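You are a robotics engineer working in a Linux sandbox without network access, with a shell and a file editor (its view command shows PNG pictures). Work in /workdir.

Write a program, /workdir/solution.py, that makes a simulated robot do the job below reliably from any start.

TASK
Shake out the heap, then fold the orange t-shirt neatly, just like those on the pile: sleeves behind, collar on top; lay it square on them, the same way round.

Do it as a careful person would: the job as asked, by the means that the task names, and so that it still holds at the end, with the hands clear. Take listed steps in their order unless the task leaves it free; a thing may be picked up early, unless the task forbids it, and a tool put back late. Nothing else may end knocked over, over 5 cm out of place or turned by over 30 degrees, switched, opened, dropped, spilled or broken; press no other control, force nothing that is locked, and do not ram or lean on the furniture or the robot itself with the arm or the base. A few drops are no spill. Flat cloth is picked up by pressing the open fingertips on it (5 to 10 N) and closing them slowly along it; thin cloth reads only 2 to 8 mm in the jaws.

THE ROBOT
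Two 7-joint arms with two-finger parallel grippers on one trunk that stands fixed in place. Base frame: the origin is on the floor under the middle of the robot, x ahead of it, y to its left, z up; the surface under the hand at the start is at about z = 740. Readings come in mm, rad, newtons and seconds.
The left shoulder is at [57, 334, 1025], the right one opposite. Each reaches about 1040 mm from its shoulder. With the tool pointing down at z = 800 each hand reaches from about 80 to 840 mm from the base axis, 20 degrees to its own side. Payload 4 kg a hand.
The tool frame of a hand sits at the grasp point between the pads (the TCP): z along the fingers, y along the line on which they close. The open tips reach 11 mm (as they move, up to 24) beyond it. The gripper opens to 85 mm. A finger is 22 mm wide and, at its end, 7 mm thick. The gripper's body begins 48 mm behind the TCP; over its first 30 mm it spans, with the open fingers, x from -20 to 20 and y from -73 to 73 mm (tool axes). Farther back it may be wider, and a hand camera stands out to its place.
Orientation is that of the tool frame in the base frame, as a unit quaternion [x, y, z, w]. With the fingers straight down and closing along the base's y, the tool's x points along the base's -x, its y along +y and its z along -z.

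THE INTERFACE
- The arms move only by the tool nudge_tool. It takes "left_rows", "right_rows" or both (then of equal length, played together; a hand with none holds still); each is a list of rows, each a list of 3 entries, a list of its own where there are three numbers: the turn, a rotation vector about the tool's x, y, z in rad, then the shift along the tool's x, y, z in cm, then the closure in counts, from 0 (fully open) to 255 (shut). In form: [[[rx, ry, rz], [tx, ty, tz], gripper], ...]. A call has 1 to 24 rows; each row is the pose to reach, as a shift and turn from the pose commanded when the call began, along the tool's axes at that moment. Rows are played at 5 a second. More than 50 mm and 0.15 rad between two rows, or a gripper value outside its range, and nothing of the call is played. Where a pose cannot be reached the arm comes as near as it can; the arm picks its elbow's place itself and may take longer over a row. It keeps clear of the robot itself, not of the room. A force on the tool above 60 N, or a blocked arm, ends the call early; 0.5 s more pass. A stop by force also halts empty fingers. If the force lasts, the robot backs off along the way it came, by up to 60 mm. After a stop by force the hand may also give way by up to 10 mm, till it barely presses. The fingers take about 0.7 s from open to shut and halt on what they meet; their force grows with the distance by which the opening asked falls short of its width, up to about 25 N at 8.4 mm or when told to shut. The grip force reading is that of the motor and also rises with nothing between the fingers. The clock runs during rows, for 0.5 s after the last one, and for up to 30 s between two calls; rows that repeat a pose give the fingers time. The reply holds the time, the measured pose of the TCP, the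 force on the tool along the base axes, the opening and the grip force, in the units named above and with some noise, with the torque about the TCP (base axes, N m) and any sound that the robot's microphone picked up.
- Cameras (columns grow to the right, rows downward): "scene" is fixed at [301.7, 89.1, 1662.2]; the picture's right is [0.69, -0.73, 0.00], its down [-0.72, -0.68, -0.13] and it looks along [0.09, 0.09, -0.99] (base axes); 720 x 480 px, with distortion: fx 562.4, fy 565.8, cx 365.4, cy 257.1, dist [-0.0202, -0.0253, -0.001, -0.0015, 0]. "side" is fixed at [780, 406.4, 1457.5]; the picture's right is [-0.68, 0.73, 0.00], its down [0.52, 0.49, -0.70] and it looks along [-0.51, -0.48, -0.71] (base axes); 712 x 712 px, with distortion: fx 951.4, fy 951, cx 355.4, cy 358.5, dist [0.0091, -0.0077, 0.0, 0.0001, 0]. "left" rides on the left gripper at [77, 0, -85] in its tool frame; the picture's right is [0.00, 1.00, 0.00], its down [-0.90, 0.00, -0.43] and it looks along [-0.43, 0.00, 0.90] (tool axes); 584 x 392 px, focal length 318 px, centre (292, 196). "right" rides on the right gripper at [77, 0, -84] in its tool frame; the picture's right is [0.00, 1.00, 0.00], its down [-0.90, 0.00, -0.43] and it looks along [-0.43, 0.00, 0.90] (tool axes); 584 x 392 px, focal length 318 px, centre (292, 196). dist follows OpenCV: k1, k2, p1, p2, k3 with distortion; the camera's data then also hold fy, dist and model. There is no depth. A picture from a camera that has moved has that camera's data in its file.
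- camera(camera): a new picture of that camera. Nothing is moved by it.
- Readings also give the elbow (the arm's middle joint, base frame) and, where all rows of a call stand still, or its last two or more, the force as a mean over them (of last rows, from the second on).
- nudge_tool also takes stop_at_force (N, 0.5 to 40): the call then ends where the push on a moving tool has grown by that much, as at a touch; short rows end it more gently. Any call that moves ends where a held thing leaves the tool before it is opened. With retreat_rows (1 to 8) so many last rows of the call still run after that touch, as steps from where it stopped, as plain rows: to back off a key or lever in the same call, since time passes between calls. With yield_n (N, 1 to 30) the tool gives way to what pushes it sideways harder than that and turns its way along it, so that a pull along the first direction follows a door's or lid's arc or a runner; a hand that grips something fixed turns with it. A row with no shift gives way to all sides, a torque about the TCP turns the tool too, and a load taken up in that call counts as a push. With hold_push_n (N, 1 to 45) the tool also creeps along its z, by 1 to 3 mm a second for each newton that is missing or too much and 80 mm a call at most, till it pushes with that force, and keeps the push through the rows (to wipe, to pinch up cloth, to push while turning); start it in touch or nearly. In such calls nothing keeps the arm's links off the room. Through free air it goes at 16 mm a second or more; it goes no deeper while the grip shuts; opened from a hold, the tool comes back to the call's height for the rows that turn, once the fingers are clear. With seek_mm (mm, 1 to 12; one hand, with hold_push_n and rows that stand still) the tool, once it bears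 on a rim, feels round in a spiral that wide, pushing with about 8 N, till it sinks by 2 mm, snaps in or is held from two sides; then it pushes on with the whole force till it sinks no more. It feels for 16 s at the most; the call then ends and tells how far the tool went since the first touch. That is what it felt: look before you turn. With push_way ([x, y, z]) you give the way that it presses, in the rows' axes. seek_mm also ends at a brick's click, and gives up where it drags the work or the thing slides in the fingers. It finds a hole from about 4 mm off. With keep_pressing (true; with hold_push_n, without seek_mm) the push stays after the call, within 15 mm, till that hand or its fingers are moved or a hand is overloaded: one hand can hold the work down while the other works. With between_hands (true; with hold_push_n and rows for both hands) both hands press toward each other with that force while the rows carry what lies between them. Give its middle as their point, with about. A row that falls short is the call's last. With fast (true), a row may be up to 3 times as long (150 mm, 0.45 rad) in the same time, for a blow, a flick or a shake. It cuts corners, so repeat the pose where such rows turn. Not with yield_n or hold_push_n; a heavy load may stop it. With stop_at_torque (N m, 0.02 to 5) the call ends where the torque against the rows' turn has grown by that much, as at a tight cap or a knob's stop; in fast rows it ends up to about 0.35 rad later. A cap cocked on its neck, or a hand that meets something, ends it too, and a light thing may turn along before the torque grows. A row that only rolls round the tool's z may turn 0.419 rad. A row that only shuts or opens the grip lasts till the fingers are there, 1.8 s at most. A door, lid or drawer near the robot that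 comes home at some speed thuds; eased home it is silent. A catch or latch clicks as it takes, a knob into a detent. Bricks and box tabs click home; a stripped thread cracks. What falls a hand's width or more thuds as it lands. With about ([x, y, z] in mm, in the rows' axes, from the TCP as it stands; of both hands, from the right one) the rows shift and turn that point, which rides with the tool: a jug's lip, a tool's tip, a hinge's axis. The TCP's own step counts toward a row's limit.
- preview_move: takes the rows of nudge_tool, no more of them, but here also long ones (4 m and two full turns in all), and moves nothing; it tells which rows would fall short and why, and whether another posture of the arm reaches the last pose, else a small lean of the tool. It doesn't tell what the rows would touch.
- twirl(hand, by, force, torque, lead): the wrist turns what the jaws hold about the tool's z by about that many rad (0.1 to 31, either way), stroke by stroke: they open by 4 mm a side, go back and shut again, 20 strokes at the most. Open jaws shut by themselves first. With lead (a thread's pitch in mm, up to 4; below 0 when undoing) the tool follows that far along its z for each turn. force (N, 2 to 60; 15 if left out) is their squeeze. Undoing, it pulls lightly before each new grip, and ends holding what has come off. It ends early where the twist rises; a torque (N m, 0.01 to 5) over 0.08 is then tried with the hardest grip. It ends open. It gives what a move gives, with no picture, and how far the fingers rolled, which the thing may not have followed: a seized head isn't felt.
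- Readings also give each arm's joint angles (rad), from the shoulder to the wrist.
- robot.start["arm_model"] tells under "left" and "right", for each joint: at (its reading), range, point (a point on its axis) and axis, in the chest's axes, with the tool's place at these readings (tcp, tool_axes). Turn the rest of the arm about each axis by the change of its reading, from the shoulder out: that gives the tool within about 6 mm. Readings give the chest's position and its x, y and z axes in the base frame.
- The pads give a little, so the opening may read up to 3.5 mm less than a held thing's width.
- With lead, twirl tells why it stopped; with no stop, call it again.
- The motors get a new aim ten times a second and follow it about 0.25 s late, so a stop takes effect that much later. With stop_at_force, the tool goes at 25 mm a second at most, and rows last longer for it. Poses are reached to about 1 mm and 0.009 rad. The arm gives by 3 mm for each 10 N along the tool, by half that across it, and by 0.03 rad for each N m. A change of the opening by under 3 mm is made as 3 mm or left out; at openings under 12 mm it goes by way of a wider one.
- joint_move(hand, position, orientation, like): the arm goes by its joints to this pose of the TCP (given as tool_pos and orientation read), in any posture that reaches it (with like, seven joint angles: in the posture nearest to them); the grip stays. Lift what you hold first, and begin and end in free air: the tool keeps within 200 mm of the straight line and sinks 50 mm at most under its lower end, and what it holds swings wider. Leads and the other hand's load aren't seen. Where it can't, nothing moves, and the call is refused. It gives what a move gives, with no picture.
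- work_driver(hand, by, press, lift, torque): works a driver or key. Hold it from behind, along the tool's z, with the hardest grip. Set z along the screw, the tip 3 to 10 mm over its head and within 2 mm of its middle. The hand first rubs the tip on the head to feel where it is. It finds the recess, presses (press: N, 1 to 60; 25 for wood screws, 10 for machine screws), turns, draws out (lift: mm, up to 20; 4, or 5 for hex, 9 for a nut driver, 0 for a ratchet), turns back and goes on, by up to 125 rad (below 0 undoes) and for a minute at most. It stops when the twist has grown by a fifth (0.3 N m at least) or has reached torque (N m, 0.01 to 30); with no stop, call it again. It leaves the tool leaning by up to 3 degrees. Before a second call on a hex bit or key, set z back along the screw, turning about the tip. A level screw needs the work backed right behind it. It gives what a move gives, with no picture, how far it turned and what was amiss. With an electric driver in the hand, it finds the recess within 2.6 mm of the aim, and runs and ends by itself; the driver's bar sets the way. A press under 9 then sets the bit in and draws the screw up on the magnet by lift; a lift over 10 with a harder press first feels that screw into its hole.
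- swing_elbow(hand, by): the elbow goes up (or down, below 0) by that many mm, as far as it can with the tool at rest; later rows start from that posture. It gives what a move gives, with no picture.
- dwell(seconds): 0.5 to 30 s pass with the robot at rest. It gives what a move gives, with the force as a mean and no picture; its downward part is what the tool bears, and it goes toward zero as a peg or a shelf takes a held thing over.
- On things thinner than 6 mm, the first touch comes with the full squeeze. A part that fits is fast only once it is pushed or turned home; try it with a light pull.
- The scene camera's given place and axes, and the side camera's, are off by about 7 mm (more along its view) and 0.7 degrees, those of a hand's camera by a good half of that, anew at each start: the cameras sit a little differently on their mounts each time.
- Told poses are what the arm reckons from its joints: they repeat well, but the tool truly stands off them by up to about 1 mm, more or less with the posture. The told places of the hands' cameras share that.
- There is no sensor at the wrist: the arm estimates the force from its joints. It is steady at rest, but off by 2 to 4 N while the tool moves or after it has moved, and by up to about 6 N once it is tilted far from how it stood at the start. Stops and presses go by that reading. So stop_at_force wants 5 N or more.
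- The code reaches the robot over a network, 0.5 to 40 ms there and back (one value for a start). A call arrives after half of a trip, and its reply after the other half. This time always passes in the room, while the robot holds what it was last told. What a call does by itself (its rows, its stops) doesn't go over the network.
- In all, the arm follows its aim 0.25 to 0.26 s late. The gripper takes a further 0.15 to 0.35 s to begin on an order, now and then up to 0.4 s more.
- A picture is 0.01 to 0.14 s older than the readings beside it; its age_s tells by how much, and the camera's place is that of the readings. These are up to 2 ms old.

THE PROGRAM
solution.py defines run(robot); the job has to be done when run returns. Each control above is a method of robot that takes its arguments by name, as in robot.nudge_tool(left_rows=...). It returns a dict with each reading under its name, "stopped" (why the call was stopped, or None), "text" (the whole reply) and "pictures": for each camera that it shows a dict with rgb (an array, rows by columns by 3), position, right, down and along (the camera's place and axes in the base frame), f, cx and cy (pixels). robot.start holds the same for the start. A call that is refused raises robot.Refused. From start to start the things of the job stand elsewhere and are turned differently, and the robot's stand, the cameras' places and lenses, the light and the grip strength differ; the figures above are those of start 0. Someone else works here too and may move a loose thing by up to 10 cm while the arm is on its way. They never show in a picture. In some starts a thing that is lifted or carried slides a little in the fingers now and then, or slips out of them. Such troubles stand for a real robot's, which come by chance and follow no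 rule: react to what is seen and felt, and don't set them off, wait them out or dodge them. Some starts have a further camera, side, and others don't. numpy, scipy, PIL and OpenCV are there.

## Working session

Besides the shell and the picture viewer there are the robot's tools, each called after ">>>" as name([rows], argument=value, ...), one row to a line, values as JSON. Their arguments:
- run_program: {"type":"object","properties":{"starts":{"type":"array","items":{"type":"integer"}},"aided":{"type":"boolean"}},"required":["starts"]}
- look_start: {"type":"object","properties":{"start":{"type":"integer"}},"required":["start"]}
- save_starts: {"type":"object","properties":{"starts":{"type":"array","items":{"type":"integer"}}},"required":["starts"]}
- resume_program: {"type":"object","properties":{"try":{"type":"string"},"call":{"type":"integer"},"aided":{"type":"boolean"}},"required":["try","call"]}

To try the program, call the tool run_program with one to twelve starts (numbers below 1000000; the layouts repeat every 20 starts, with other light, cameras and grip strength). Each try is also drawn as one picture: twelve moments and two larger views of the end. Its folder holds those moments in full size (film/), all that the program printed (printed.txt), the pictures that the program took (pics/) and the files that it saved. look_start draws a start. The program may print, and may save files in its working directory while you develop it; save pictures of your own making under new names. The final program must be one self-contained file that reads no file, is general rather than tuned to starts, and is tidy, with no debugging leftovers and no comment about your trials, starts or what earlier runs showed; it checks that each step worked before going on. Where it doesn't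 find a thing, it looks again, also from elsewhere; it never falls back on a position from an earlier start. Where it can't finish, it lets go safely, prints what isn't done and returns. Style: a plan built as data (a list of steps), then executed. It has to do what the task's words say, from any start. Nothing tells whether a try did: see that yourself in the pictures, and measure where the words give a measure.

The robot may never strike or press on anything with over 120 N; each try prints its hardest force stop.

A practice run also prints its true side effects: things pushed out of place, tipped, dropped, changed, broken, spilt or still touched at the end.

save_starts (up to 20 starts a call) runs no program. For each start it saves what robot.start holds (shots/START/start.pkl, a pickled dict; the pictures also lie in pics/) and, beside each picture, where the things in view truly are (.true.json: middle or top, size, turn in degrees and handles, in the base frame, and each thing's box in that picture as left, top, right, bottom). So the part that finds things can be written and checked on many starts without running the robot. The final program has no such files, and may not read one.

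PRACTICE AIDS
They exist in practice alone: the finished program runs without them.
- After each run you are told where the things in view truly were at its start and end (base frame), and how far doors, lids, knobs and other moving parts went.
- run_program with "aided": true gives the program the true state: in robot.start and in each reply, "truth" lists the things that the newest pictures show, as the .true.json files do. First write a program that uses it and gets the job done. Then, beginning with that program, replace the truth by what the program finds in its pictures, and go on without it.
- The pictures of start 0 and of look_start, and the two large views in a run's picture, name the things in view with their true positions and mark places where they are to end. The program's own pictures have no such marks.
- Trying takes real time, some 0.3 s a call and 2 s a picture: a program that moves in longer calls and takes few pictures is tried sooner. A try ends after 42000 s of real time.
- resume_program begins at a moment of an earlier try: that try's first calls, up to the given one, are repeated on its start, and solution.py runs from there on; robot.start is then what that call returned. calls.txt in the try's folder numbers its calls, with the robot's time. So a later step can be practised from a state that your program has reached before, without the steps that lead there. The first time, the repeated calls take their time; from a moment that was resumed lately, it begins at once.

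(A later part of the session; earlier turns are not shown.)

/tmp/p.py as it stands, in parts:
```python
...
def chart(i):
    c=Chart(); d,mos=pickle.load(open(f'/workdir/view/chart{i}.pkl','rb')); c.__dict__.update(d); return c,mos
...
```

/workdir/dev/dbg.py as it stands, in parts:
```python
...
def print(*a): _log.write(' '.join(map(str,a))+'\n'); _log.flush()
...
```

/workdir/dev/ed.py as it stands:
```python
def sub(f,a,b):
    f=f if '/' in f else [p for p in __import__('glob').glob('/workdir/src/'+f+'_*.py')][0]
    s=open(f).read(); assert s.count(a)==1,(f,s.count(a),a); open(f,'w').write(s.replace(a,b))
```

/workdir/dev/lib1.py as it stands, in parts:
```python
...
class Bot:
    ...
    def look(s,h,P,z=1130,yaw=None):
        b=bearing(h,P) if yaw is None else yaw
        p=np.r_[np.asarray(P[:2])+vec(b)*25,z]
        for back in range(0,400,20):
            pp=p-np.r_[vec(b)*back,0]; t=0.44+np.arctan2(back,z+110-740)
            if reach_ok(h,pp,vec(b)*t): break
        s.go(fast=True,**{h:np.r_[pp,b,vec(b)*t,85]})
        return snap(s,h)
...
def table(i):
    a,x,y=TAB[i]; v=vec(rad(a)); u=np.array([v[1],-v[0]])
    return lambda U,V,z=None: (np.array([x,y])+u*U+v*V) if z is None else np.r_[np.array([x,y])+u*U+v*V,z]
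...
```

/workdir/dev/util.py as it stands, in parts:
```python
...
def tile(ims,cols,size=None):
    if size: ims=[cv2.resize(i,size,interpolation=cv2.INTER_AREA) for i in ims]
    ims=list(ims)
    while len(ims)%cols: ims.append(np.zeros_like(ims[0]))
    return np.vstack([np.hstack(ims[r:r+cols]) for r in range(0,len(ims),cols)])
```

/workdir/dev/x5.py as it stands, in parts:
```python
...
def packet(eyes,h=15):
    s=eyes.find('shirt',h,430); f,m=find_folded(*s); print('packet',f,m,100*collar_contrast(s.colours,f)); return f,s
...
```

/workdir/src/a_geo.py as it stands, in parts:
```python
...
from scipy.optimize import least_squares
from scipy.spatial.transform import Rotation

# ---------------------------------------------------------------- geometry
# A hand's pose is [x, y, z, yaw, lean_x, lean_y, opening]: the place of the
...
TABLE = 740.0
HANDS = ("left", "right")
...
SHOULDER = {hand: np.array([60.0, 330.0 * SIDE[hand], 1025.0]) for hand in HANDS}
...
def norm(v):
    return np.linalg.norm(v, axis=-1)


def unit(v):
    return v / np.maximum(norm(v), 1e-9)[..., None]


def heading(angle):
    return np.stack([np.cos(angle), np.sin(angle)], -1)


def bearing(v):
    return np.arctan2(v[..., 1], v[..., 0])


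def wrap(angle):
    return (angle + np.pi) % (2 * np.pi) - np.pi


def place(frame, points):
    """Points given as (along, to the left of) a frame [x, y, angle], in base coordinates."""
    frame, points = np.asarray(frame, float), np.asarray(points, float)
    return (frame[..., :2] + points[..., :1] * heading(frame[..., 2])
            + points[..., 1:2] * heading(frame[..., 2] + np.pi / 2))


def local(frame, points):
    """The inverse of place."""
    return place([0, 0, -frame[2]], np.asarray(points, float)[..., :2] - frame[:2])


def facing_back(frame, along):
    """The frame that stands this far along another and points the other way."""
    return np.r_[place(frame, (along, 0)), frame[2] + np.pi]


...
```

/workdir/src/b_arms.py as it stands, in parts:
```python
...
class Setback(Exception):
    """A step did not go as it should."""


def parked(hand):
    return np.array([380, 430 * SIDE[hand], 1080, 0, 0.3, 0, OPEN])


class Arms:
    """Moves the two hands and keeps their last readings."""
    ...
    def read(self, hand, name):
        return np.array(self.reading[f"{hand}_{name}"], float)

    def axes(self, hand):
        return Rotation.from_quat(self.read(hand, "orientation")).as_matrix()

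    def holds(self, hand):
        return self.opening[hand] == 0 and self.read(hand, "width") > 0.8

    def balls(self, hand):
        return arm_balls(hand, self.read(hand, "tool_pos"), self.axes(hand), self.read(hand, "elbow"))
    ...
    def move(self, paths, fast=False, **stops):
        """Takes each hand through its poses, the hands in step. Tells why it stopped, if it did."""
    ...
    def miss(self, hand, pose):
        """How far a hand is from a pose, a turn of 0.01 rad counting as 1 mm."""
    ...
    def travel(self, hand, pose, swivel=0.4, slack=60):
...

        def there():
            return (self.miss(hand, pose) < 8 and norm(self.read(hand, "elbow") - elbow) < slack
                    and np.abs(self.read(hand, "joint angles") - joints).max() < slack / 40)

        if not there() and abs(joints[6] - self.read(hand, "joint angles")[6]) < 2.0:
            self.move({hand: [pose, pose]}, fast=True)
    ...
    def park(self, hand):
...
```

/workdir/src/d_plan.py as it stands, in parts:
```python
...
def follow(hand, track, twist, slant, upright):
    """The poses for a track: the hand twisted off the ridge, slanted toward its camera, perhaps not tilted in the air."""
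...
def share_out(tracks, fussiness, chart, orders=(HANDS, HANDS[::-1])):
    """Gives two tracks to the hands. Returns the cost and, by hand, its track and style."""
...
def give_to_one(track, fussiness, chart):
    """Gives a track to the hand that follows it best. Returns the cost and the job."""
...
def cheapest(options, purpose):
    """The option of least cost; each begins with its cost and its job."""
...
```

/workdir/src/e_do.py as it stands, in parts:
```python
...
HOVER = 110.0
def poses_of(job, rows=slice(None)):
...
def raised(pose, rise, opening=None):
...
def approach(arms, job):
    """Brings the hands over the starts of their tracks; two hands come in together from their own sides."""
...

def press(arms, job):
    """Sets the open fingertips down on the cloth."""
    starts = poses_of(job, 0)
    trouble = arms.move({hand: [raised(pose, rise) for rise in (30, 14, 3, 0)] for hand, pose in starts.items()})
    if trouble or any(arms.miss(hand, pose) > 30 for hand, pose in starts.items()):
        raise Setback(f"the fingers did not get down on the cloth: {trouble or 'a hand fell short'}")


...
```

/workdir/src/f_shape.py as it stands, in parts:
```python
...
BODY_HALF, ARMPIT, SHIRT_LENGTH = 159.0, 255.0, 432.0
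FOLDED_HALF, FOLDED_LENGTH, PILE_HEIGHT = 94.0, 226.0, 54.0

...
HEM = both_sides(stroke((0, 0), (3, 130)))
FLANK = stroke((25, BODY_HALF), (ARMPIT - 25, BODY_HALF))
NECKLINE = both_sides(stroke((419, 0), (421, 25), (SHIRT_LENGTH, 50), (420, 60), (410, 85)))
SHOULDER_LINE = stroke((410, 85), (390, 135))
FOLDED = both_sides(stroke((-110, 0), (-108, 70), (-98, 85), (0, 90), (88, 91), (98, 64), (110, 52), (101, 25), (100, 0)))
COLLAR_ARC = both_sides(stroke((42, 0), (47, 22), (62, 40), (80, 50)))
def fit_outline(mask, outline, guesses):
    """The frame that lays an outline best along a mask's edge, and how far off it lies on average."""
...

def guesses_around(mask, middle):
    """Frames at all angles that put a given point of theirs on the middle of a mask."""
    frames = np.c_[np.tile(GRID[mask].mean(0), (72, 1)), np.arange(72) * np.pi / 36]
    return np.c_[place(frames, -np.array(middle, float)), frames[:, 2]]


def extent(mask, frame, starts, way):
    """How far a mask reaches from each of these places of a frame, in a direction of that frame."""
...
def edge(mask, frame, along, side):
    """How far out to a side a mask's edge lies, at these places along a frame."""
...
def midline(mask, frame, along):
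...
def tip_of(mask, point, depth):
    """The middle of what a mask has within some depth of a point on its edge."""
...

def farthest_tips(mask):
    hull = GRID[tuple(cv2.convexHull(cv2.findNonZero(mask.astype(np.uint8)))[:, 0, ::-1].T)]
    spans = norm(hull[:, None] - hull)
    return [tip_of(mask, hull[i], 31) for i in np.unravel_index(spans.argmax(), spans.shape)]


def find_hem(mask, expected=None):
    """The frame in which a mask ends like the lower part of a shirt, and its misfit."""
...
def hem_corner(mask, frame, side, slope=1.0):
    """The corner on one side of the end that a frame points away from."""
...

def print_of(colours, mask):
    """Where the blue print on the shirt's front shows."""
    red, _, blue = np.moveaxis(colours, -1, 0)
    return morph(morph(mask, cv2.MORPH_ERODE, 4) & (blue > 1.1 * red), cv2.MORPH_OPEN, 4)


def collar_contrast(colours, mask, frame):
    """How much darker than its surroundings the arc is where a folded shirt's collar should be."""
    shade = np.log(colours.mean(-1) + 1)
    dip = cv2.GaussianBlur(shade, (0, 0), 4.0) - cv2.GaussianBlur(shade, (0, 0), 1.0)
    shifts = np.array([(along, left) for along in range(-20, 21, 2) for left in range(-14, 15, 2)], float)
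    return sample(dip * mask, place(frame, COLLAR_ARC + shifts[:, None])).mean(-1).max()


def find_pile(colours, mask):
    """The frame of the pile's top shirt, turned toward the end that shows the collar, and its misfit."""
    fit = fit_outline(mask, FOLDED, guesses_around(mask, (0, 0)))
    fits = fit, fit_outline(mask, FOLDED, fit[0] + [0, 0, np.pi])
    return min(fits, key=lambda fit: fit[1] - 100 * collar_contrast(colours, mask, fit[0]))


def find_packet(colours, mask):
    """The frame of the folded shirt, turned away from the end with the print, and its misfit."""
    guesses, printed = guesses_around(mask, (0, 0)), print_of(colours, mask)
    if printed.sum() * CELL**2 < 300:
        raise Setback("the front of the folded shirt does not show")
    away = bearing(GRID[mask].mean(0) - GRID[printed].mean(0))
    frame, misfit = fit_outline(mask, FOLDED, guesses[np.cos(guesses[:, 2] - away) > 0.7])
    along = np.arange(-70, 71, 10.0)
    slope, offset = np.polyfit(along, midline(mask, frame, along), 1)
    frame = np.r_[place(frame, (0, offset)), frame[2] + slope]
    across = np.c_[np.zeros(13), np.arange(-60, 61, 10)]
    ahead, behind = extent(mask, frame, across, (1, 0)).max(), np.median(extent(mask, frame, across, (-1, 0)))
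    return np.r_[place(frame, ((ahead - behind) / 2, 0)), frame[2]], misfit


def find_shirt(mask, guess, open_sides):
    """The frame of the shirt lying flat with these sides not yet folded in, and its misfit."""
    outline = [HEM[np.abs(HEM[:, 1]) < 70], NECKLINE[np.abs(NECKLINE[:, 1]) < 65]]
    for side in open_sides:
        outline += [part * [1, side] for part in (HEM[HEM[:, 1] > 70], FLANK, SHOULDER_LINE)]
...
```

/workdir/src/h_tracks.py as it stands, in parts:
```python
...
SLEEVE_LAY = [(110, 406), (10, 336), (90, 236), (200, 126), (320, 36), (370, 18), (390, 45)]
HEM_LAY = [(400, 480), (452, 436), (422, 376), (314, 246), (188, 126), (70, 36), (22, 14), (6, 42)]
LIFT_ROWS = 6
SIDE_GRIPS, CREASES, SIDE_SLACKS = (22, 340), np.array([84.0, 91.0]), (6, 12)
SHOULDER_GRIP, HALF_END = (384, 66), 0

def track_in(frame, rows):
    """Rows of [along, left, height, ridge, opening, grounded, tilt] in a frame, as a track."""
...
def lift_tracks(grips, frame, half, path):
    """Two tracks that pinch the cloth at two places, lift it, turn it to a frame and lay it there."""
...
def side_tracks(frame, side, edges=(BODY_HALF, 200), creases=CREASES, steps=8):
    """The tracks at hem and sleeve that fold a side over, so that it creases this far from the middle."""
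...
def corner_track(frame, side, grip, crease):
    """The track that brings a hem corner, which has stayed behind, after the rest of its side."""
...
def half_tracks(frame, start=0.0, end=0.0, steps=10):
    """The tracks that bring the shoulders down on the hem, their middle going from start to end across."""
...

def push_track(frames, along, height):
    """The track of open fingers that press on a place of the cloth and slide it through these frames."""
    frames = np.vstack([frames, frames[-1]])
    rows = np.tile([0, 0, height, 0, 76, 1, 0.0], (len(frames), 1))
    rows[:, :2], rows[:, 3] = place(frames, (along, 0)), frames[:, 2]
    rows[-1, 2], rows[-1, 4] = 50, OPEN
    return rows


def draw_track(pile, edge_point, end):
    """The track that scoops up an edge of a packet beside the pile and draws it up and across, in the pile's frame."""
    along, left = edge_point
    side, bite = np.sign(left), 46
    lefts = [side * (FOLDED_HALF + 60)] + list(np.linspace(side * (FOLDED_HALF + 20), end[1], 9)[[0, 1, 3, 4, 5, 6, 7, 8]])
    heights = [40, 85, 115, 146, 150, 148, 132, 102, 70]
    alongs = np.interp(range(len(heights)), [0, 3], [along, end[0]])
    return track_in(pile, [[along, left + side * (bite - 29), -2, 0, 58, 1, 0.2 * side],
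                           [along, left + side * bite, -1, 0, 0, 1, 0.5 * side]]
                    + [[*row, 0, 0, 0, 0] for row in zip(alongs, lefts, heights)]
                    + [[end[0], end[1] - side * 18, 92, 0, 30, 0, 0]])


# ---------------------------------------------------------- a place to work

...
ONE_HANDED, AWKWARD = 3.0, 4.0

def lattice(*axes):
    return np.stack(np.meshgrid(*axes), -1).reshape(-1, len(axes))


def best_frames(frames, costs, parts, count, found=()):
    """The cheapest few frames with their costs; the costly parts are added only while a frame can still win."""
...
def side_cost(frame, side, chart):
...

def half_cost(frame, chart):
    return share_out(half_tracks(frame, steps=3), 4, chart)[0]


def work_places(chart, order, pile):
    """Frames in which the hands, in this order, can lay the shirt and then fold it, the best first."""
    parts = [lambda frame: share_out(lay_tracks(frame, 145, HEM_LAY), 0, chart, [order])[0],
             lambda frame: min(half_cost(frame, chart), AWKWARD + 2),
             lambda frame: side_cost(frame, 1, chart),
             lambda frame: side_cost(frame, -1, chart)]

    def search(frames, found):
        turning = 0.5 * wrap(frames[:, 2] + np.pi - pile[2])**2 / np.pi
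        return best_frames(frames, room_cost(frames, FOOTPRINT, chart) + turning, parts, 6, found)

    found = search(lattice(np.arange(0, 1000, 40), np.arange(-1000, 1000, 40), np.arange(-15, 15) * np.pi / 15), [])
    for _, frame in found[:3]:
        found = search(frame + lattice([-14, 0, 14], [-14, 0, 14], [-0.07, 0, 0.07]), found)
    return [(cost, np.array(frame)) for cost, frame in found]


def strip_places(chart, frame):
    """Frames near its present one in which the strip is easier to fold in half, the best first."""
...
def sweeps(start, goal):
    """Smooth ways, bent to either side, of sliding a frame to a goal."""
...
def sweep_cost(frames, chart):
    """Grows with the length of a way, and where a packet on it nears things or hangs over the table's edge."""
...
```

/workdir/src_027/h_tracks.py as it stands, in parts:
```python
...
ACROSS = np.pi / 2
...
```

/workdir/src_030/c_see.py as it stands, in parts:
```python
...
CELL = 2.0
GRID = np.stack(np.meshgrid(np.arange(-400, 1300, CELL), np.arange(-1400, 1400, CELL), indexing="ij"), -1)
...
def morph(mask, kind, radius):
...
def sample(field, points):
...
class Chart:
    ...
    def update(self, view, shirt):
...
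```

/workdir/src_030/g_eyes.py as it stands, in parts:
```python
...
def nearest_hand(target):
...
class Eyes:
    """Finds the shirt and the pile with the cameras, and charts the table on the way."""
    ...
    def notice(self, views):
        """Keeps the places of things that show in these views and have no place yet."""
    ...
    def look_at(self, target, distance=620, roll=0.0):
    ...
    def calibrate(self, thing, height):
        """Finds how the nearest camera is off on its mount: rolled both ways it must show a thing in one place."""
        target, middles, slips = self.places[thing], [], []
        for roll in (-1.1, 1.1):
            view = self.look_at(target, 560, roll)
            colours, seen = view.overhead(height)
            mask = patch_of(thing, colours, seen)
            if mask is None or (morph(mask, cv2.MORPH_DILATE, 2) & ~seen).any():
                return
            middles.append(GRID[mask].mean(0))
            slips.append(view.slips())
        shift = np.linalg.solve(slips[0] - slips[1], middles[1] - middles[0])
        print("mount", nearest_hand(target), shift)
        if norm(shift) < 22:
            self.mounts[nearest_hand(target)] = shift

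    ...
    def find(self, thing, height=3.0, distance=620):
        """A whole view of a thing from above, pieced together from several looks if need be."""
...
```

```bash
cd /workdir; cat > dev/g2.py <<'E'
import sys,glob,re,numpy as np
for n in sys.argv[1].split(','):
  for d in sorted(glob.glob(f'/workdir/runs/{int(n):03d}_start*')):
    out=[]
    for l in open(d+'/log.txt'):
        A=[np.array(x.split(),float) for x in re.findall(r'\[([-\d. ]+)\]',l.replace(',',' '))]
        if l.startswith('== lay_on'): break
        if l.startswith('packet'): out.append(f'{np.mean((A[1]+A[2])[1:6]):.0f}x{A[3][2]+A[4][2]:.0f}')
        if l.startswith('push'): out.append(f'(tw{np.degrees(A[0][0])%180:.0f} d{np.linalg.norm(A[2][:2]-A[1][:2]):.0f} r{np.degrees(A[2][3]-A[1][3]):.0f})')
    if out: print(d[-11:].replace('_start',' '),*out)
E
python dev/g2.py 27,29,30
```

```text
027 41 196x230 (tw60 d91 r62) 196x233
027 43 196x195 (tw150 d86 r-161) 182x205 (tw45 d6 r-8) 182x204
027 44 211x210 (tw105 d274 r-93) 216x218 (tw135 d4 r-4) 214x213
027 46 206x214 (tw90 d53 r95) 202x233
027 47 198x209 (tw75 d67 r180) 194x214 (tw30 d4 r15) 191x217 (tw30 d3 r4) 190x217
027 48 183x221 (tw90 d140 r60) 183x221
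029 49 167x208 (tw60 d39 r150) 159x208 (tw165 d2 r5) 152x214
029 50 205x234 (tw105 d50 r96) 209x227 (tw60 d4 r5) 207x228
029 51 189x215 (tw75 d232 r34) 189x215
029 52 168x193 (tw105 d299 r-67) 172x204
029 53 172x211 (tw90 d135 r92) 178x212
029 56 189x227 (tw75 d110 r100) 182x217
029 57 177x203 (tw90 d32 r91) 189x199 (tw45 d6 r-7) 190x196
029 60 190x223 (tw90 d354 r83) 187x223
030 62 194x225 (tw30 d289 r129) 182x257
030 63 184x225 (tw15 d73 r-144) 174x207 (tw75 d2 r-17) 180x209 (tw45 d2 r-3) 178x210
030 66 208x200 (tw90 d74 r78) 208x223
030 67 197x221 (tw105 d187 r120) 193x215
030 69 238x222 (tw60 d26 r150) 236x225 (tw165 d4 r6) 239x225
030 70 174x207 (tw90 d144 r92) 175x226 (tw120 d13 r5) 176x223
030 74 214x230 (tw90 d214 r139) 220x227 (tw15 d8 r-5) 226x226 (tw15 d2 r-3) 229x224 (tw15 d2 r5)
030 75 214x227 (tw105 d78 r78) 213x221
030 76 184x222 (tw75 d233 r-66) 181x217
030 78 214x224 (tw75 d236 r-88) 211x222
```

```bash
cd /workdir; grep -h "^packet" runs/030_*/log.txt | sed -E 's/.*collar ([0-9.]{4}).*/\1/' | tr '\n' ' '; python - <<'E'
exec(open('/workdir/dev/ed.py').read())
sub('b','''    """A step did not go as it should."""
''','''    """A step did not go as it should, and may be tried again."""


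class Untidy(Setback):
    """The shirt does not lie as it should by now, and has to be laid flat again."""
''')
sub('b','''    def holds(self, hand):
        return self.opening[hand] == 0 and self.read(hand, "width") > 0.8

''','')
sub('b','''        def there():
            return (self.miss(hand, pose) < 8 and norm(self.read(hand, "elbow") - elbow) < slack
                    and np.abs(self.read(hand, "joint angles") - joints).max() < slack / 40)
''','''        def there():
            angles = self.read(hand, "joint angles")
            return (self.miss(hand, pose) < 8 and norm(self.read(hand, "elbow") - elbow) < slack
                    and np.abs(angles - joints).max() < slack / 40 and abs(angles[0]) + abs(angles[2]) < 3.8)
''')
s=open('/workdir/src/e_do.py').read()
head=s[:s.index('def press(')]
open('/workdir/src/e_do.py','w').write(head+'''def press(arms, job, deeper=0.0):
    """Sets the open fingertips down on the cloth."""
    starts = poses_of(job, 0)
    trouble = arms.move({hand: [raised(pose, rise) for rise in (30, 14, 3, -deeper)] for hand, pose in starts.items()})
    if trouble or any(arms.miss(hand, pose) > 30 or arms.pose(hand)[2] > pose[2] + 13 for hand, pose in starts.items()):
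        raise Setback(f"the fingers did not get down on the cloth: {trouble or 'a hand fell short'}")


def pinch(arms, job):
    """Presses the fingertips on the cloth and closes them slowly along it; a hand that stays empty presses harder."""
    for deeper in (0, 2, 3.5):
        press(arms, job, deeper)
        paths = {}
        for hand, (opened, shut) in poses_of(job, slice(2)).items():
            parts = np.r_[np.linspace(0, 1 - 13 / opened[6], 4)[1:], 1].repeat(3)
            paths[hand] = raised(opened, -deeper) + parts[:, None] * (shut - opened)
        if arms.move(paths) or any(arms.read(hand, "width") > 13 for hand in job):
            arms.move({hand: [raised(path[-1], 3 + deeper)] * 3 for hand, path in paths.items()})
        if any(arms.read(hand, "width") > 20 for hand in job):
            raise Setback("the fingers did not shut")
        job = {hand: work for hand, work in job.items() if arms.read(hand, "width") < 0.8}
        if not job:
            return
        arms.move({hand: [raised(paths[hand][-1], 20)] + [raised(pose, 30)] * 4 for hand, pose in poses_of(job, 0).items()})
    raise Setback("the fingers took no cloth")


def carry(arms, job, rows=slice(2, -1)):
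    trouble = arms.move(poses_of(job, rows))
    if trouble:
        raise Setback(f"the cloth did not come along: {trouble}")


def stretch(arms, job, row, width):
    """Draws the hands apart at a row till the cloth is taut, or to a width, and widens the tracks to match."""
    tracks = [track for track, _ in job.values()]
    across = tracks[0][row, :2] - tracks[1][row, :2]
    outward = [np.r_[side * unit(across) / 2, np.zeros(5)] for side in (1, -1)]
    gains = np.arange(0, max(width - norm(across), 1), 5.0)[:, None]
    arms.move({hand: follow(hand, track[row] + gains * way, *style[:3])
               for (hand, (track, style)), way in zip(job.items(), outward)}, stop_at_force=4.5)
    gain = norm(arms.pose("left")[:2] - arms.pose("right")[:2]) - norm(across) - 16
    for track, way in zip(tracks, outward):
        track[row:] += gain * way


def shake(arms, job, row, way):
    """Flaps what the hands hold to and fro along a bearing."""
    swing, dip = np.r_[45 * heading(way), np.zeros(5)], np.r_[0, 0, 25, np.zeros(4)]
    trouble = arms.move({hand: [pose + swing, pose + swing, pose - swing - dip, pose - swing - dip] * 2 + [pose] * 2
                         for hand, pose in poses_of(job, row).items()}, fast=True)
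    if trouble:
        raise Setback(f"the shaking went wrong: {trouble}")


def put_down(arms, job):
    """After a mishap, lowers what is still held: back along the tracks if it has not come far, else on to their ends."""
    hand, poses = next(iter(poses_of(job).items()))
    row = 1 + norm(poses[1:-1, :3] - arms.pose(hand)[:3]).argmin()
    if any(arms.read(hand, "width") > 0.8 for hand in job):
        arms.move(poses_of(job, slice(row, 0, -1) if row <= 4 else slice(row, -1)), stop_at_force=20)


def let_go(arms, ends):
    """Opens the fingers where they are, and draws them off to these poses and up."""
    paths = {}
    for hand, end in ends.items():
        pose = arms.pose(hand, end[3])
        sinking = end[6] / 2 * abs(arms.axes(hand)[2, 1])
        paths[hand] = [raised(pose, sinking + rise, end[6]) for rise in (1, 2, 3, 3)] + [end, raised(end, HOVER)]
    if arms.move(paths):
        arms.move({hand: path[-1] for hand, path in paths.items()})


def withdraw(arms):
    """Opens and lifts any hand that is shut or low, wherever it is."""
    ends = {hand: raised(pose, 40, max(pose[6], 40)) for hand in HANDS
            if (pose := arms.pose(hand))[6] < 20 or pose[2] < TABLE + 100}
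    if ends:
        let_go(arms, ends)
''')
sub('f','''def farthest_tips(mask):
    hull = GRID[tuple(cv2.convexHull(cv2.findNonZero(mask.astype(np.uint8)))[:, 0, ::-1].T)]
    spans''','''def hull_of(mask):
    return GRID[tuple(cv2.convexHull(cv2.findNonZero(mask.astype(np.uint8)))[:, 0, ::-1].T)]


def corners_of(mask, count):
    """The corners that matter most to a mask's hull, in their order round it."""
    hull = hull_of(mask)
    while len(hull) > count:
        sides = np.stack([np.roll(hull, 1, axis=0) - hull, np.roll(hull, -1, axis=0) - hull], 1)
        hull = np.delete(hull, np.abs(np.linalg.det(sides)).argmin(), axis=0)
    return hull


def farthest_tips(mask):
    hull = hull_of(mask)
    spans''')
s=open('/workdir/src/f_shape.py').read()
open('/workdir/src/f_shape.py','w').write(s[:s.index('def print_of(')]+'''def print_of(colours, mask):
    """Where the blue print on the shirt's front shows; None if it does not."""
    red, _, blue = np.moveaxis(colours, -1, 0)
    printed = morph(morph(mask, cv2.MORPH_ERODE, 4) & (blue > 1.1 * red), cv2.MORPH_OPEN, 4)
    return GRID[printed].mean(0) if printed.sum() * CELL**2 > 300 else None


def find_collar(colours, mask, frame):
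    """How much darker than its surroundings the collar's arc is on a folded shirt, and how far it lies to the left."""
    shade = np.log(colours.mean(-1) + 1)
    dip = cv2.GaussianBlur(shade, (0, 0), 4.0) - cv2.GaussianBlur(shade, (0, 0), 1.0)
    shifts = lattice(np.arange(-20, 21, 2.0), np.arange(-30, 31, 2.0))
    contrasts = sample(np.minimum(dip, 0.08) * mask, place(frame, COLLAR_ARC + shifts[:, None])).mean(-1)
    return contrasts.max(), shifts[contrasts.argmax(), 1]


def find_pile(colours, mask):
    """The frame of the pile's top shirt, turned toward the end that shows the collar, and its misfit."""
    fit = fit_outline(mask, FOLDED, guesses_around(mask))
    fits = fit, fit_outline(mask, FOLDED, fit[0] + [0, 0, np.pi])
    return min(fits, key=lambda fit: fit[1] - 100 * find_collar(colours, mask, fit[0])[0])


def packet_edges(mask, frame):
    """How far a folded shirt's left side, fold and right side lie from its middle, at every 10 mm going round it."""
    along, across = np.arange(-90, 71, 10.0), np.arange(70, -71, -10.0)
    return [edge(mask, frame, along[::-1], 1), extent(mask, frame, np.c_[0 * across, across], (-1, 0)),
            edge(mask, frame, along, -1)]


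def find_packet(colours, mask):
    """The frame of the folded shirt, turned away from the end with the print."""
    guesses, printed = guesses_around(mask), print_of(colours, mask)
    if printed is None:
        raise Untidy("the front of the folded shirt does not show")
    frame, _ = fit_outline(mask, FOLDED, guesses[np.cos(guesses[:, 2] - bearing(guesses[0, :2] - printed)) > 0.7])
    for _ in range(2):
        frame[2] -= np.mean([theilslopes(distances)[0] / 10 for distances in packet_edges(mask, frame)])
        left, fold, right = map(np.median, packet_edges(mask, frame))
        frame[:2] = place(frame, ((local(frame, GRID[mask])[:, 0].max() - fold) / 2, (left - right) / 2))
    return frame


def packet_flaws(colours, mask, frame):
    """By how many mm a folded shirt is beyond each limit of neatness; below 0 where it is within it."""
    length, width = np.ptp(local(frame, GRID[mask]), axis=0)
    left, fold, right = edges = packet_edges(mask, frame)
    return {"is too long or too short": abs(length - FOLDED_LENGTH) - 25,
            "is too wide": width - 2 * FOLDED_HALF - 25,
            "is too narrow": 2 * FOLDED_HALF - np.median(left) - np.median(right) - 25,
            "has a part sticking out": max(distances.max() - np.median(distances) for distances in edges) - 15,
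            "has its collar off the middle": abs(find_collar(colours, mask, frame)[1]) - 25}


def find_shirt(mask, guess):
    """The frame of the shirt lying flat, its misfit, and the sides that are not yet folded in."""
    outline = [HEM[np.abs(HEM[:, 1]) < 70], NECKLINE[np.abs(NECKLINE[:, 1]) < 65]]
    guesses = guess + lattice([-30, 0, 30], [-30, 0, 30], [-0.15, 0, 0.15])
    widths = {side: np.median(edge(mask, guess, np.arange(150, 251, 10), side)) for side in (1, -1)}
    open_sides = sorted(widths, key=widths.get)[np.digitize(sum(widths.values()), [283, 215]):]
    for side in open_sides:
        outline += [part * [1, side] for part in (HEM[HEM[:, 1] > 70], FLANK, SHOULDER_LINE)]
    return *fit_outline(mask, np.vstack(outline), guesses), open_sides


def strip_axis(mask, frame, along):
    """How far to the left the middle of the strip lies, at these places along its frame."""
    ends = [np.median(midline(mask, frame, middle + np.arange(-50, 51, 10))) for middle in (70, 330)]
    return np.polyval(np.polyfit((70, 330), ends, 1), along)


def strip_flaws(mask, frame):
    """By how many mm the shirt with both sides folded in is beyond each limit; below 0 where it is within it."""
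    along = np.arange(10, 391, 10)
    axis = strip_axis(mask, frame, along)
    halves = np.array([edge(mask, frame, along, side) - side * axis for side in (1, -1)])
    shoulders = np.median(halves[:, along > 220])
    return {"is too wide or too narrow": 2 * abs(shoulders - FOLDED_HALF) - 25,
            "has a part sticking out": halves.max() - shoulders - 17,
            "has its collar off the middle": abs(axis[-1]) - 23}
''')
sub('f','''def guesses_around(mask, middle):
    """Frames at all angles that put a given point of theirs on the middle of a mask."""
    frames = np.c_[np.tile(GRID[mask].mean(0), (72, 1)), np.arange(72) * np.pi / 36]
    return np.c_[place(frames, -np.array(middle, float)), frames[:, 2]]''','''def guesses_around(mask):
    """Frames at all angles on the middle of a mask."""
    return np.c_[np.tile(GRID[mask].mean(0), (72, 1)), np.arange(72) * np.pi / 36]''')
sub('f','94.0, 226.0, 54.0','94.0, 228.0, 54.0')
sub('h','''def lattice(*axes):
    return np.stack(np.meshgrid(*axes), -1).reshape(-1, len(axes))


''','')
sub('a','def place(frame','''def lattice(*axes):
    return np.stack(np.meshgrid(*axes), -1).reshape(-1, len(axes))


def place(frame''')
sub('a','import Rotation\n','import Rotation\nfrom scipy.stats import theilslopes\n')
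sub('g','''        print("mount", nearest_hand(target), shift)
''','')
sub('h','SHOULDER_GRIP, HALF_END = (384, 66), 0','SHOULDER_GRIP, HALF_END = (384, 66), -3\nBALANCE = -6.0')
sub('h','place(frames, (along, 0)), frames[:, 2]\n','place(frames, (along, 0)), frames[:, 2] + ridge\n')
sub('h','def push_track(frames, along, height):','def push_track(frames, along, height, ridge):')
s=open('/workdir/src/h_tracks.py').read()
a,b=s.index('def draw_track('),s.index('# ---------------------------------------------------------- a place')
open('/workdir/src/h_tracks.py','w').write(s[:a]+'''def draw_track(packet, pile, side, half):
    """The track that scoops up the near edge of a packet on one side of the pile, and draws it up and across."""
    bite, end = 46, -side * (half - 26)
    scoop = track_in(np.r_[packet[:2], pile[2] + wrap(packet[2] - pile[2])],
                     [[BALANCE, side * (bite - 29 - half), -2, 0, 58, 1, 0.2 * side],
                      [BALANCE, side * (bite - half), -1, 0, 0, 1, 0.5 * side]])
    heights = [40, 85, 115, 146, 150, 148, 132, 102, 70]
    lefts = np.r_[side * (FOLDED_HALF + 60), np.delete(np.linspace(side * (FOLDED_HALF + 20), end, 9), 2)]
    alongs = np.interp(range(len(heights)), [0, 3], [local(pile, scoop[1])[0], BALANCE + 3])
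    return np.vstack([scoop, track_in(pile, [[*row, 0, 0, 0, 0] for row in zip(alongs, lefts, heights)]
                                      + [[alongs[-1], end - side * 18, 92, 0, 30, 0, 0]])])


'''+s[b:])
sub('h','''def half_cost(frame, chart):
    return share_out(half_tracks(frame, steps=3), 4, chart)[0]''','''def half_cost(frame, chart, steps=3):
    collar_room = sample(chart.to_things, place(frame, [(-45, -70), (-45, 0), (-45, 70)])).min()
    return share_out(half_tracks(frame, steps=steps), 4, chart)[0] + (max(25 - collar_room, 0) / 15)**2''')
sub('h','''def work_places(chart''','''def lift_options(grips, places, order, half, path, chart):
    """The costs, jobs and frames of lifting the cloth at two grips and laying it in each of these places."""
    if sample(chart.to_things, np.array(grips)).min() < 22:
        return []
    options = [(*share_out(lift_tracks(grips, frame, half, path), 0.4, chart, [order]), frame, cost)
               for cost, frame in places]
    return [(lifting + cost, job, frame) for lifting, job, frame, cost in options if job]


def work_places(chart''')
E
cat > src/i_steps.py <<'E'


# ------------------------------------------------------------------- steps

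BESIDE = 288.0
SURVEY = [(-120, 260), (220, 200), (220, -250), (-120, -330)]


class Folder:
    """The looks and actions of the job. A look raises Untidy if the shirt does not lie as it should by then."""

    def __init__(self, robot):
        self.arms = Arms(robot)
        self.eyes = Eyes(self.arms)
        self.chart = self.eyes.chart
        self.pile = self.pile_sight = self.frame = None
        self.places, self.open_sides, self.last_held = {}, [], np.zeros((1, 2))
        self.doubled = False
        self.leeway = -2.0

    def see_pile(self):
        self.pile_sight = self.eyes.find("pile", PILE_HEIGHT - 10, 450)
        frame, misfit = find_pile(*self.pile_sight)
        if misfit > 6:
            raise Setback("the pile does not look like folded shirts")
        self.pile = frame

    def see_shirt(self):
        return self.eyes.find("shirt")

    def see_heap(self):
        return self.eyes.find("shirt", distance=520)

    def see_flat(self):
        sight = self.eyes.find("shirt", 5)
        self.frame, misfit, self.open_sides = find_shirt(sight.mask, self.frame)
        if misfit > 8 + self.leeway / 2 or print_of(*sight) is not None:
            raise Untidy("the shirt does not lie flat on its face")
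        return sight

    def see_strip(self):
        sight = self.see_flat()
        self.judge(strip_flaws(sight.mask, self.frame))
        return sight

    def see_packet(self, height=12):
        sight = self.eyes.find("shirt", height, 450)
        self.frame = find_packet(*sight)
        return sight

    def see_neat_packet(self):
        sight = self.see_packet()
        self.judge(packet_flaws(*sight, self.frame))
        return sight

    def see_pile_and_packet(self):
        self.see_pile()
        return self.see_packet()

    def see_result(self):
        sight = self.see_packet(PILE_HEIGHT + 12)
        cells, corner = local(self.pile, GRID[sight.mask]), np.array([FOLDED_LENGTH / 2, FOLDED_HALF])
        off = np.abs([cells.max(0) - corner, cells.min(0) + corner]).max()
        self.judge(packet_flaws(*sight, self.frame) | {"does not lie square on the pile": off - 25})
        return sight

    def judge(self, flaws):
        flaw = max(flaws, key=flaws.get)
        if flaws[flaw] > self.leeway:
            raise Untidy(f"the shirt {flaw}")

    def work_places(self, order=HANDS):
        if order not in self.places:
            self.places[order] = work_places(self.chart, order, self.pile)
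        return self.places[order]

    @contextmanager
    def holding(self, job, sight, radius=150):
        """Pinches the cloth at the starts of a job's tracks, unless it has moved since it was seen; lets go after."""
        approach(self.arms, job)
        self.eyes.check_unmoved(job, "shirt", sight, 3, radius)
        pinch(self.arms, job)
        try:
            yield
        except Setback:
            put_down(self.arms, job)
            raise
        let_go(self.arms, poses_of(job, -1))

    def turn_over(self, job, sight):
        with self.holding(job, sight):
            carry(self.arms, job)

    def hang_and_lay(self, options, sight, radius=150, width=None):
        """Lifts the cloth in the best of these ways, perhaps draws it taut, shakes it and lays it out."""
        job, frame = cheapest(options, "lift the shirt")
        with self.holding(job, sight, radius):
            self.frame, self.doubled, self.eyes.places["shirt"] = frame, False, place(frame, (235, 0))
            self.last_held = np.array([track[-2, :2] for track, _ in job.values()])
            try:
                carry(self.arms, job, slice(2, LIFT_ROWS + 1))
                if width:
                    stretch(self.arms, job, LIFT_ROWS, width)
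                shake(self.arms, job, LIFT_ROWS, frame[2])
                carry(self.arms, job, slice(LIFT_ROWS + 1, -1))
            except Setback as setback:
                raise Untidy(setback) from None

    def push(self, job):
        approach(self.arms, job)
        press(self.arms, job)
        carry(self.arms, job, slice(1, -1))
        let_go(self.arms, poses_of(job, -1))

    def survey(self, sight):
        """Charts the free table around the heap and finds the pile."""
        heap = GRID[sight.mask].mean(0)
        self.frame = np.r_[heap, bearing(heap)]
        for spot in place(self.frame, SURVEY):
            view = self.eyes.look_at(np.maximum(spot, [250, -np.inf]))
            self.chart.update(view, sight.mask)
            self.eyes.notice([view])
        self.see_pile()

    def shake_out(self, sight):
        """Lifts the heap by its two farthest tips, shakes it and draws it out over the table."""
        tips = sorted(farthest_tips(sight.mask), key=lambda tip: norm(tip - SHOULDER["left"][:2])
                      - norm(tip - SHOULDER["right"][:2]))
        places = [(0.3 * cost + abs(shift) / 40, np.r_[place(frame, (shift, 0)), frame[2]])
                  for cost, frame in self.work_places()[:12] for shift in (0, -60, 60)]
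        self.hang_and_lay(lift_options(tips, places, HANDS, 192, SLEEVE_LAY, self.chart)
                          or lift_options(tips[::-1], places, HANDS, 192, SLEEVE_LAY, self.chart), sight, 45)

    def spread(self, sight):
        """Lifts the shirt by the corners of its hem and lays it flat, face down; airs it first till they can be had."""
        for _ in range(8):
            hem, misfit = find_hem(sight.mask, self.frame)
            sides = (1, -1) if print_of(*sight) is None else (-1, 1)
            grips = [tip_of(sight.mask, hem_corner(sight.mask, hem, side), 27) for side in sides]
            for order in (HANDS, HANDS[::-1]) if misfit < 6.5 else ():
                if options := lift_options(grips, self.work_places(order), order, 145, HEM_LAY, self.chart):
                    return self.hang_and_lay(options, sight)
            self.air(sight)
            sight = self.see_shirt()
        raise Untidy("the hem does not show")

    def air(self, sight):
        """Takes a folded or tangled shirt by two neighbouring corners, draws it taut, shakes it and lays it out."""
        corners, options = [tip_of(sight.mask, corner, 30) for corner in corners_of(sight.mask, 4)], []
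        for pair in zip(corners, corners[1:] + corners[:1]):
            width = min(norm(pair[0] - pair[1]), 400)
            stale = sum(norm(self.last_held - grip).min() < 90 for grip in pair)
            places = [(0.3 * cost + 4 * stale - width / 40, frame) for cost, frame in self.work_places()[:4]]
            backward = [(cost, facing_back(frame, 440)) for cost, frame in places]
            for grips in (pair, pair[::-1]) if width > 140 and not self.doubled else ():
                options += lift_options(grips, places, HANDS, width / 2, HEM_LAY, self.chart)
                options += lift_options(grips, backward, HANDS[::-1], width / 2, HEM_LAY, self.chart)
        if options:
            self.hang_and_lay(options, sight, width=400)
        else:
            self.gather(sight)

    def gather(self, sight):
        """Picks the shirt up by one end with one hand, even off the pile, and lays it where both hands reach it."""
        cells = GRID[morph(sight.mask, cv2.MORPH_ERODE, 16)]
        on_pile = (np.abs(local(self.pile, cells)) < (95, 55)).all(-1)
        along, left = local(self.frame, cells).T
        best = (along - 0.5 * np.abs(left) + 1000 * (on_pile | (sample(self.chart.room, cells) > 25))).argmax()
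        grips, options = place([*cells[best], self.frame[2]], [(0, -1), (0, 1)]), []
        for cost, frame in self.work_places()[:4]:
            for way in (frame, facing_back(frame, 440)):
                track = lift_tracks(grips, way, 0, HEM_LAY)[0]
                track[:3, 2] += PILE_HEIGHT * on_pile[best]
                lifting, job = give_to_one(track, 2, self.chart)
                options.append((lifting + 0.3 * cost, job, way))
        self.hang_and_lay(options, sight, 0)

    def fold_side(self, sight):
        """Folds a side and its sleeve over the back; the second side is made to match the first."""
        if not self.open_sides:
            return
        side, creases = max(self.open_sides, key=lambda side: side_cost(self.frame, side, self.chart)), CREASES
        if len(self.open_sides) == 1:
            along = np.arange(30, 361, 15.0)
            first = np.polyval(np.polyfit(along, edge(sight.mask, self.frame, along, -side), 1), SIDE_GRIPS) - CREASES
            creases = CREASES + np.clip(0.5 * first.mean() - first, -8, 8)
        edges = np.clip(edge(sight.mask, self.frame, SIDE_GRIPS, side), (145, 175), (165, 215))
        tracks = side_tracks(self.frame, side, edges, creases)
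        cost, job = share_out(tracks, 1, self.chart)
        if cost > ONE_HANDED + 1:
            job, = cheapest([give_to_one(tracks[1], 3, self.chart)], "fold a sleeve in")
        self.turn_over(job, sight)

    def fold_corner(self, sight):
        """Brings in a corner of the hem that did not follow its side."""
        for side in {1, -1} - set(self.open_sides):
            corner = hem_corner(sight.mask, self.frame, side, 0.5)
            if side * local(self.frame, corner)[1] > CREASES[0] + 30:
                track = corner_track(self.frame, side, local(self.frame, tip_of(sight.mask, corner, 50)))
                return self.turn_over(*cheapest([give_to_one(track, 3, self.chart)], "fold a corner in"), sight)

    def make_room(self, sight):
        """Slides the strip to where both hands can fold it in half, if it does not lie there."""
        staying = half_cost(self.frame, self.chart, 10)
        options = []
        for cost, goal in strip_places(self.chart, self.frame) if staying > AWKWARD else ():
            way = np.linspace(self.frame, goal, 5)
            both, job = share_out([push_track(way, along, 1.5, 0) for along in (90, 340)], 0, self.chart)
            options.append((cost + 0.2 * both, job, goal))
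            one, job = give_to_one(push_track(way, 215, 1.5, ACROSS), 1, self.chart)
            options.append((cost + 0.2 * one + 2, job, goal))
        if options := [option for option in options if option[1] and option[0] < staying - 1]:
            job, goal = cheapest(options, "slide the shirt")
            self.push(job)
            self.frame, self.eyes.places["shirt"] = goal, place(goal, (215, 0))

    def fold_in_half(self, sight):
        """Takes the strip by its shoulders and lays them on the hem."""
        start, end = strip_axis(sight.mask, self.frame, (350, 50))
        job, = cheapest([share_out(half_tracks(self.frame, start, end), 4, self.chart)], "fold the shirt in half")
        self.turn_over(job, sight)
        self.frame, self.doubled = facing_back(self.frame, 70), True
        self.eyes.places["shirt"] = self.frame[:2]

    def line_up(self, sight):
        """Slides the folded shirt beside the pile and turns it the same way round."""
        self.see_pile()
        for lenience in (1, 1, 1.2, 1.5, 2):
            along, left = local(self.pile, self.frame)
            off = np.abs([along, abs(left) - BESIDE, wrap(self.frame[2] - self.pile[2])])
            if (off < lenience * np.array([22, 20, 0.1])).all():
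                return
            goals = [np.r_[place(self.pile, (0, side * BESIDE)), self.pile[2]] for side in (1, -1)]
            ways = sorted(((sweep_cost(way, self.chart), way) for goal in goals for way in sweeps(self.frame, goal)),
                          key=lambda option: option[0])
            options = []
            for way_cost, way in ways[:5]:
                for dropped in (0, 4, 7, 9):
                    cost, job = give_to_one(push_track(way[:len(way) - dropped], 0, 4, ACROSS), 4, self.chart)
                    options.append((cost + way_cost + 0.5 * dropped, job, way[-1 - dropped]))
            job, goal = cheapest(options, "slide the folded shirt")
            self.push(job)
            self.eyes.places["shirt"] = goal[:2]
            self.see_packet()
        raise Setback("the folded shirt did not come to lie beside the pile")

    def lay_on_pile(self, sight):
        """Pinches the folded shirt's near edge and draws it up onto the pile."""
        along, left = local(self.pile, self.frame)
        if abs(along) > 50 or abs(abs(left) - BESIDE) > 45:
            self.line_up(sight)
            sight = self.see_packet()
        side = np.sign(local(self.pile, self.frame)[1])
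        half = np.median(edge(sight.mask, self.frame, BALANCE + np.arange(-20, 21, 10), -side))
        job, = cheapest([give_to_one(draw_track(self.frame, self.pile, side, half), 50, self.chart)], "reach the pile")
        with self.holding(job, sight):
            self.eyes.check_unmoved(job, "pile", self.pile_sight, PILE_HEIGHT - 10, 0)
            carry(self.arms, job)
        self.frame, self.eyes.places["shirt"] = self.pile, self.pile[:2]

    def stand_back(self, sight=None):
        withdraw(self.arms)
        for hand in sorted(HANDS, key=lambda hand: self.arms.miss(hand, parked(hand))):
            self.arms.park(hand)
E
cat > src/j_run.py <<'E'


# ---------------------------------------------------------------- the plan
# Each step begins with a look, which also checks the step before it.

Step = namedtuple("Step", "name look act")
PLAN = [
    Step("find the heap, the pile and room to work", Folder.see_shirt, Folder.survey),
    Step("shake out the heap", Folder.see_heap, Folder.shake_out),
    Step("lay the shirt flat on its face", Folder.see_shirt, Folder.spread),
    Step("fold the first sleeve behind", Folder.see_flat, Folder.fold_side),
    Step("straighten that side", Folder.see_flat, Folder.fold_corner),
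    Step("fold the second sleeve behind", Folder.see_flat, Folder.fold_side),
    Step("straighten that side too", Folder.see_flat, Folder.fold_corner),
    Step("bring the shirt within reach of both hands", Folder.see_strip, Folder.make_room),
    Step("fold it in half, collar on top", Folder.see_strip, Folder.fold_in_half),
    Step("turn it the same way round as the pile", Folder.see_neat_packet, Folder.line_up),
    Step("lay it on the pile", Folder.see_pile_and_packet, Folder.lay_on_pile),
    Step("see that it lies neat and square, and stand back", Folder.see_result, Folder.stand_back),
]
FRESH_START = [step.act for step in PLAN].index(Folder.spread)
TRIES_PER_STEP, ROUNDS = 3, 6


def execute(plan, folder):
    """Goes through the steps, trying one again or starting afresh when it must. Returns those not done."""
    index, tries, rounds = 0, 1, 1
    while index < len(plan):
        step = plan[index]
        try:
            step.act(folder, step.look(folder))
            index, tries = index + 1, 1
        except (Setback, ValueError) as setback:
            print(f"While about to {step.name}: {setback}")
            withdraw(folder.arms)
            if tries < TRIES_PER_STEP and not isinstance(setback, Untidy):
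                tries += 1
            elif rounds < ROUNDS and index > 0:
                index, tries, rounds = FRESH_START, 1, rounds + 1
                folder.leeway += 1.5
            else:
                break
    return plan[index:]


def run(robot):
    folder = Folder(robot)
    if left_over := execute(PLAN, folder):
        print("Not done:", "; ".join(step.name for step in left_over))
        with suppress(Setback):
            folder.stand_back()
    else:
        print("The orange t-shirt lies folded on the pile.")
E
```

```text
3.37 3.61 3.41 4.09 4.03 2.38 2.94 3.65 3.28 3.32 3.44 3.31 3.24 4.72 4.37 5.64 5.56 4.70 8.68 4.63 3.87 4.31 6.62 3.61 4.52 4.26 3.95 1.37 5.18 5.78 6.17 5.58 5.25 4.52 4.51 4.81 3.85 3.67 3.98 4.70 5.20 4.56 4.37 4.86 
```

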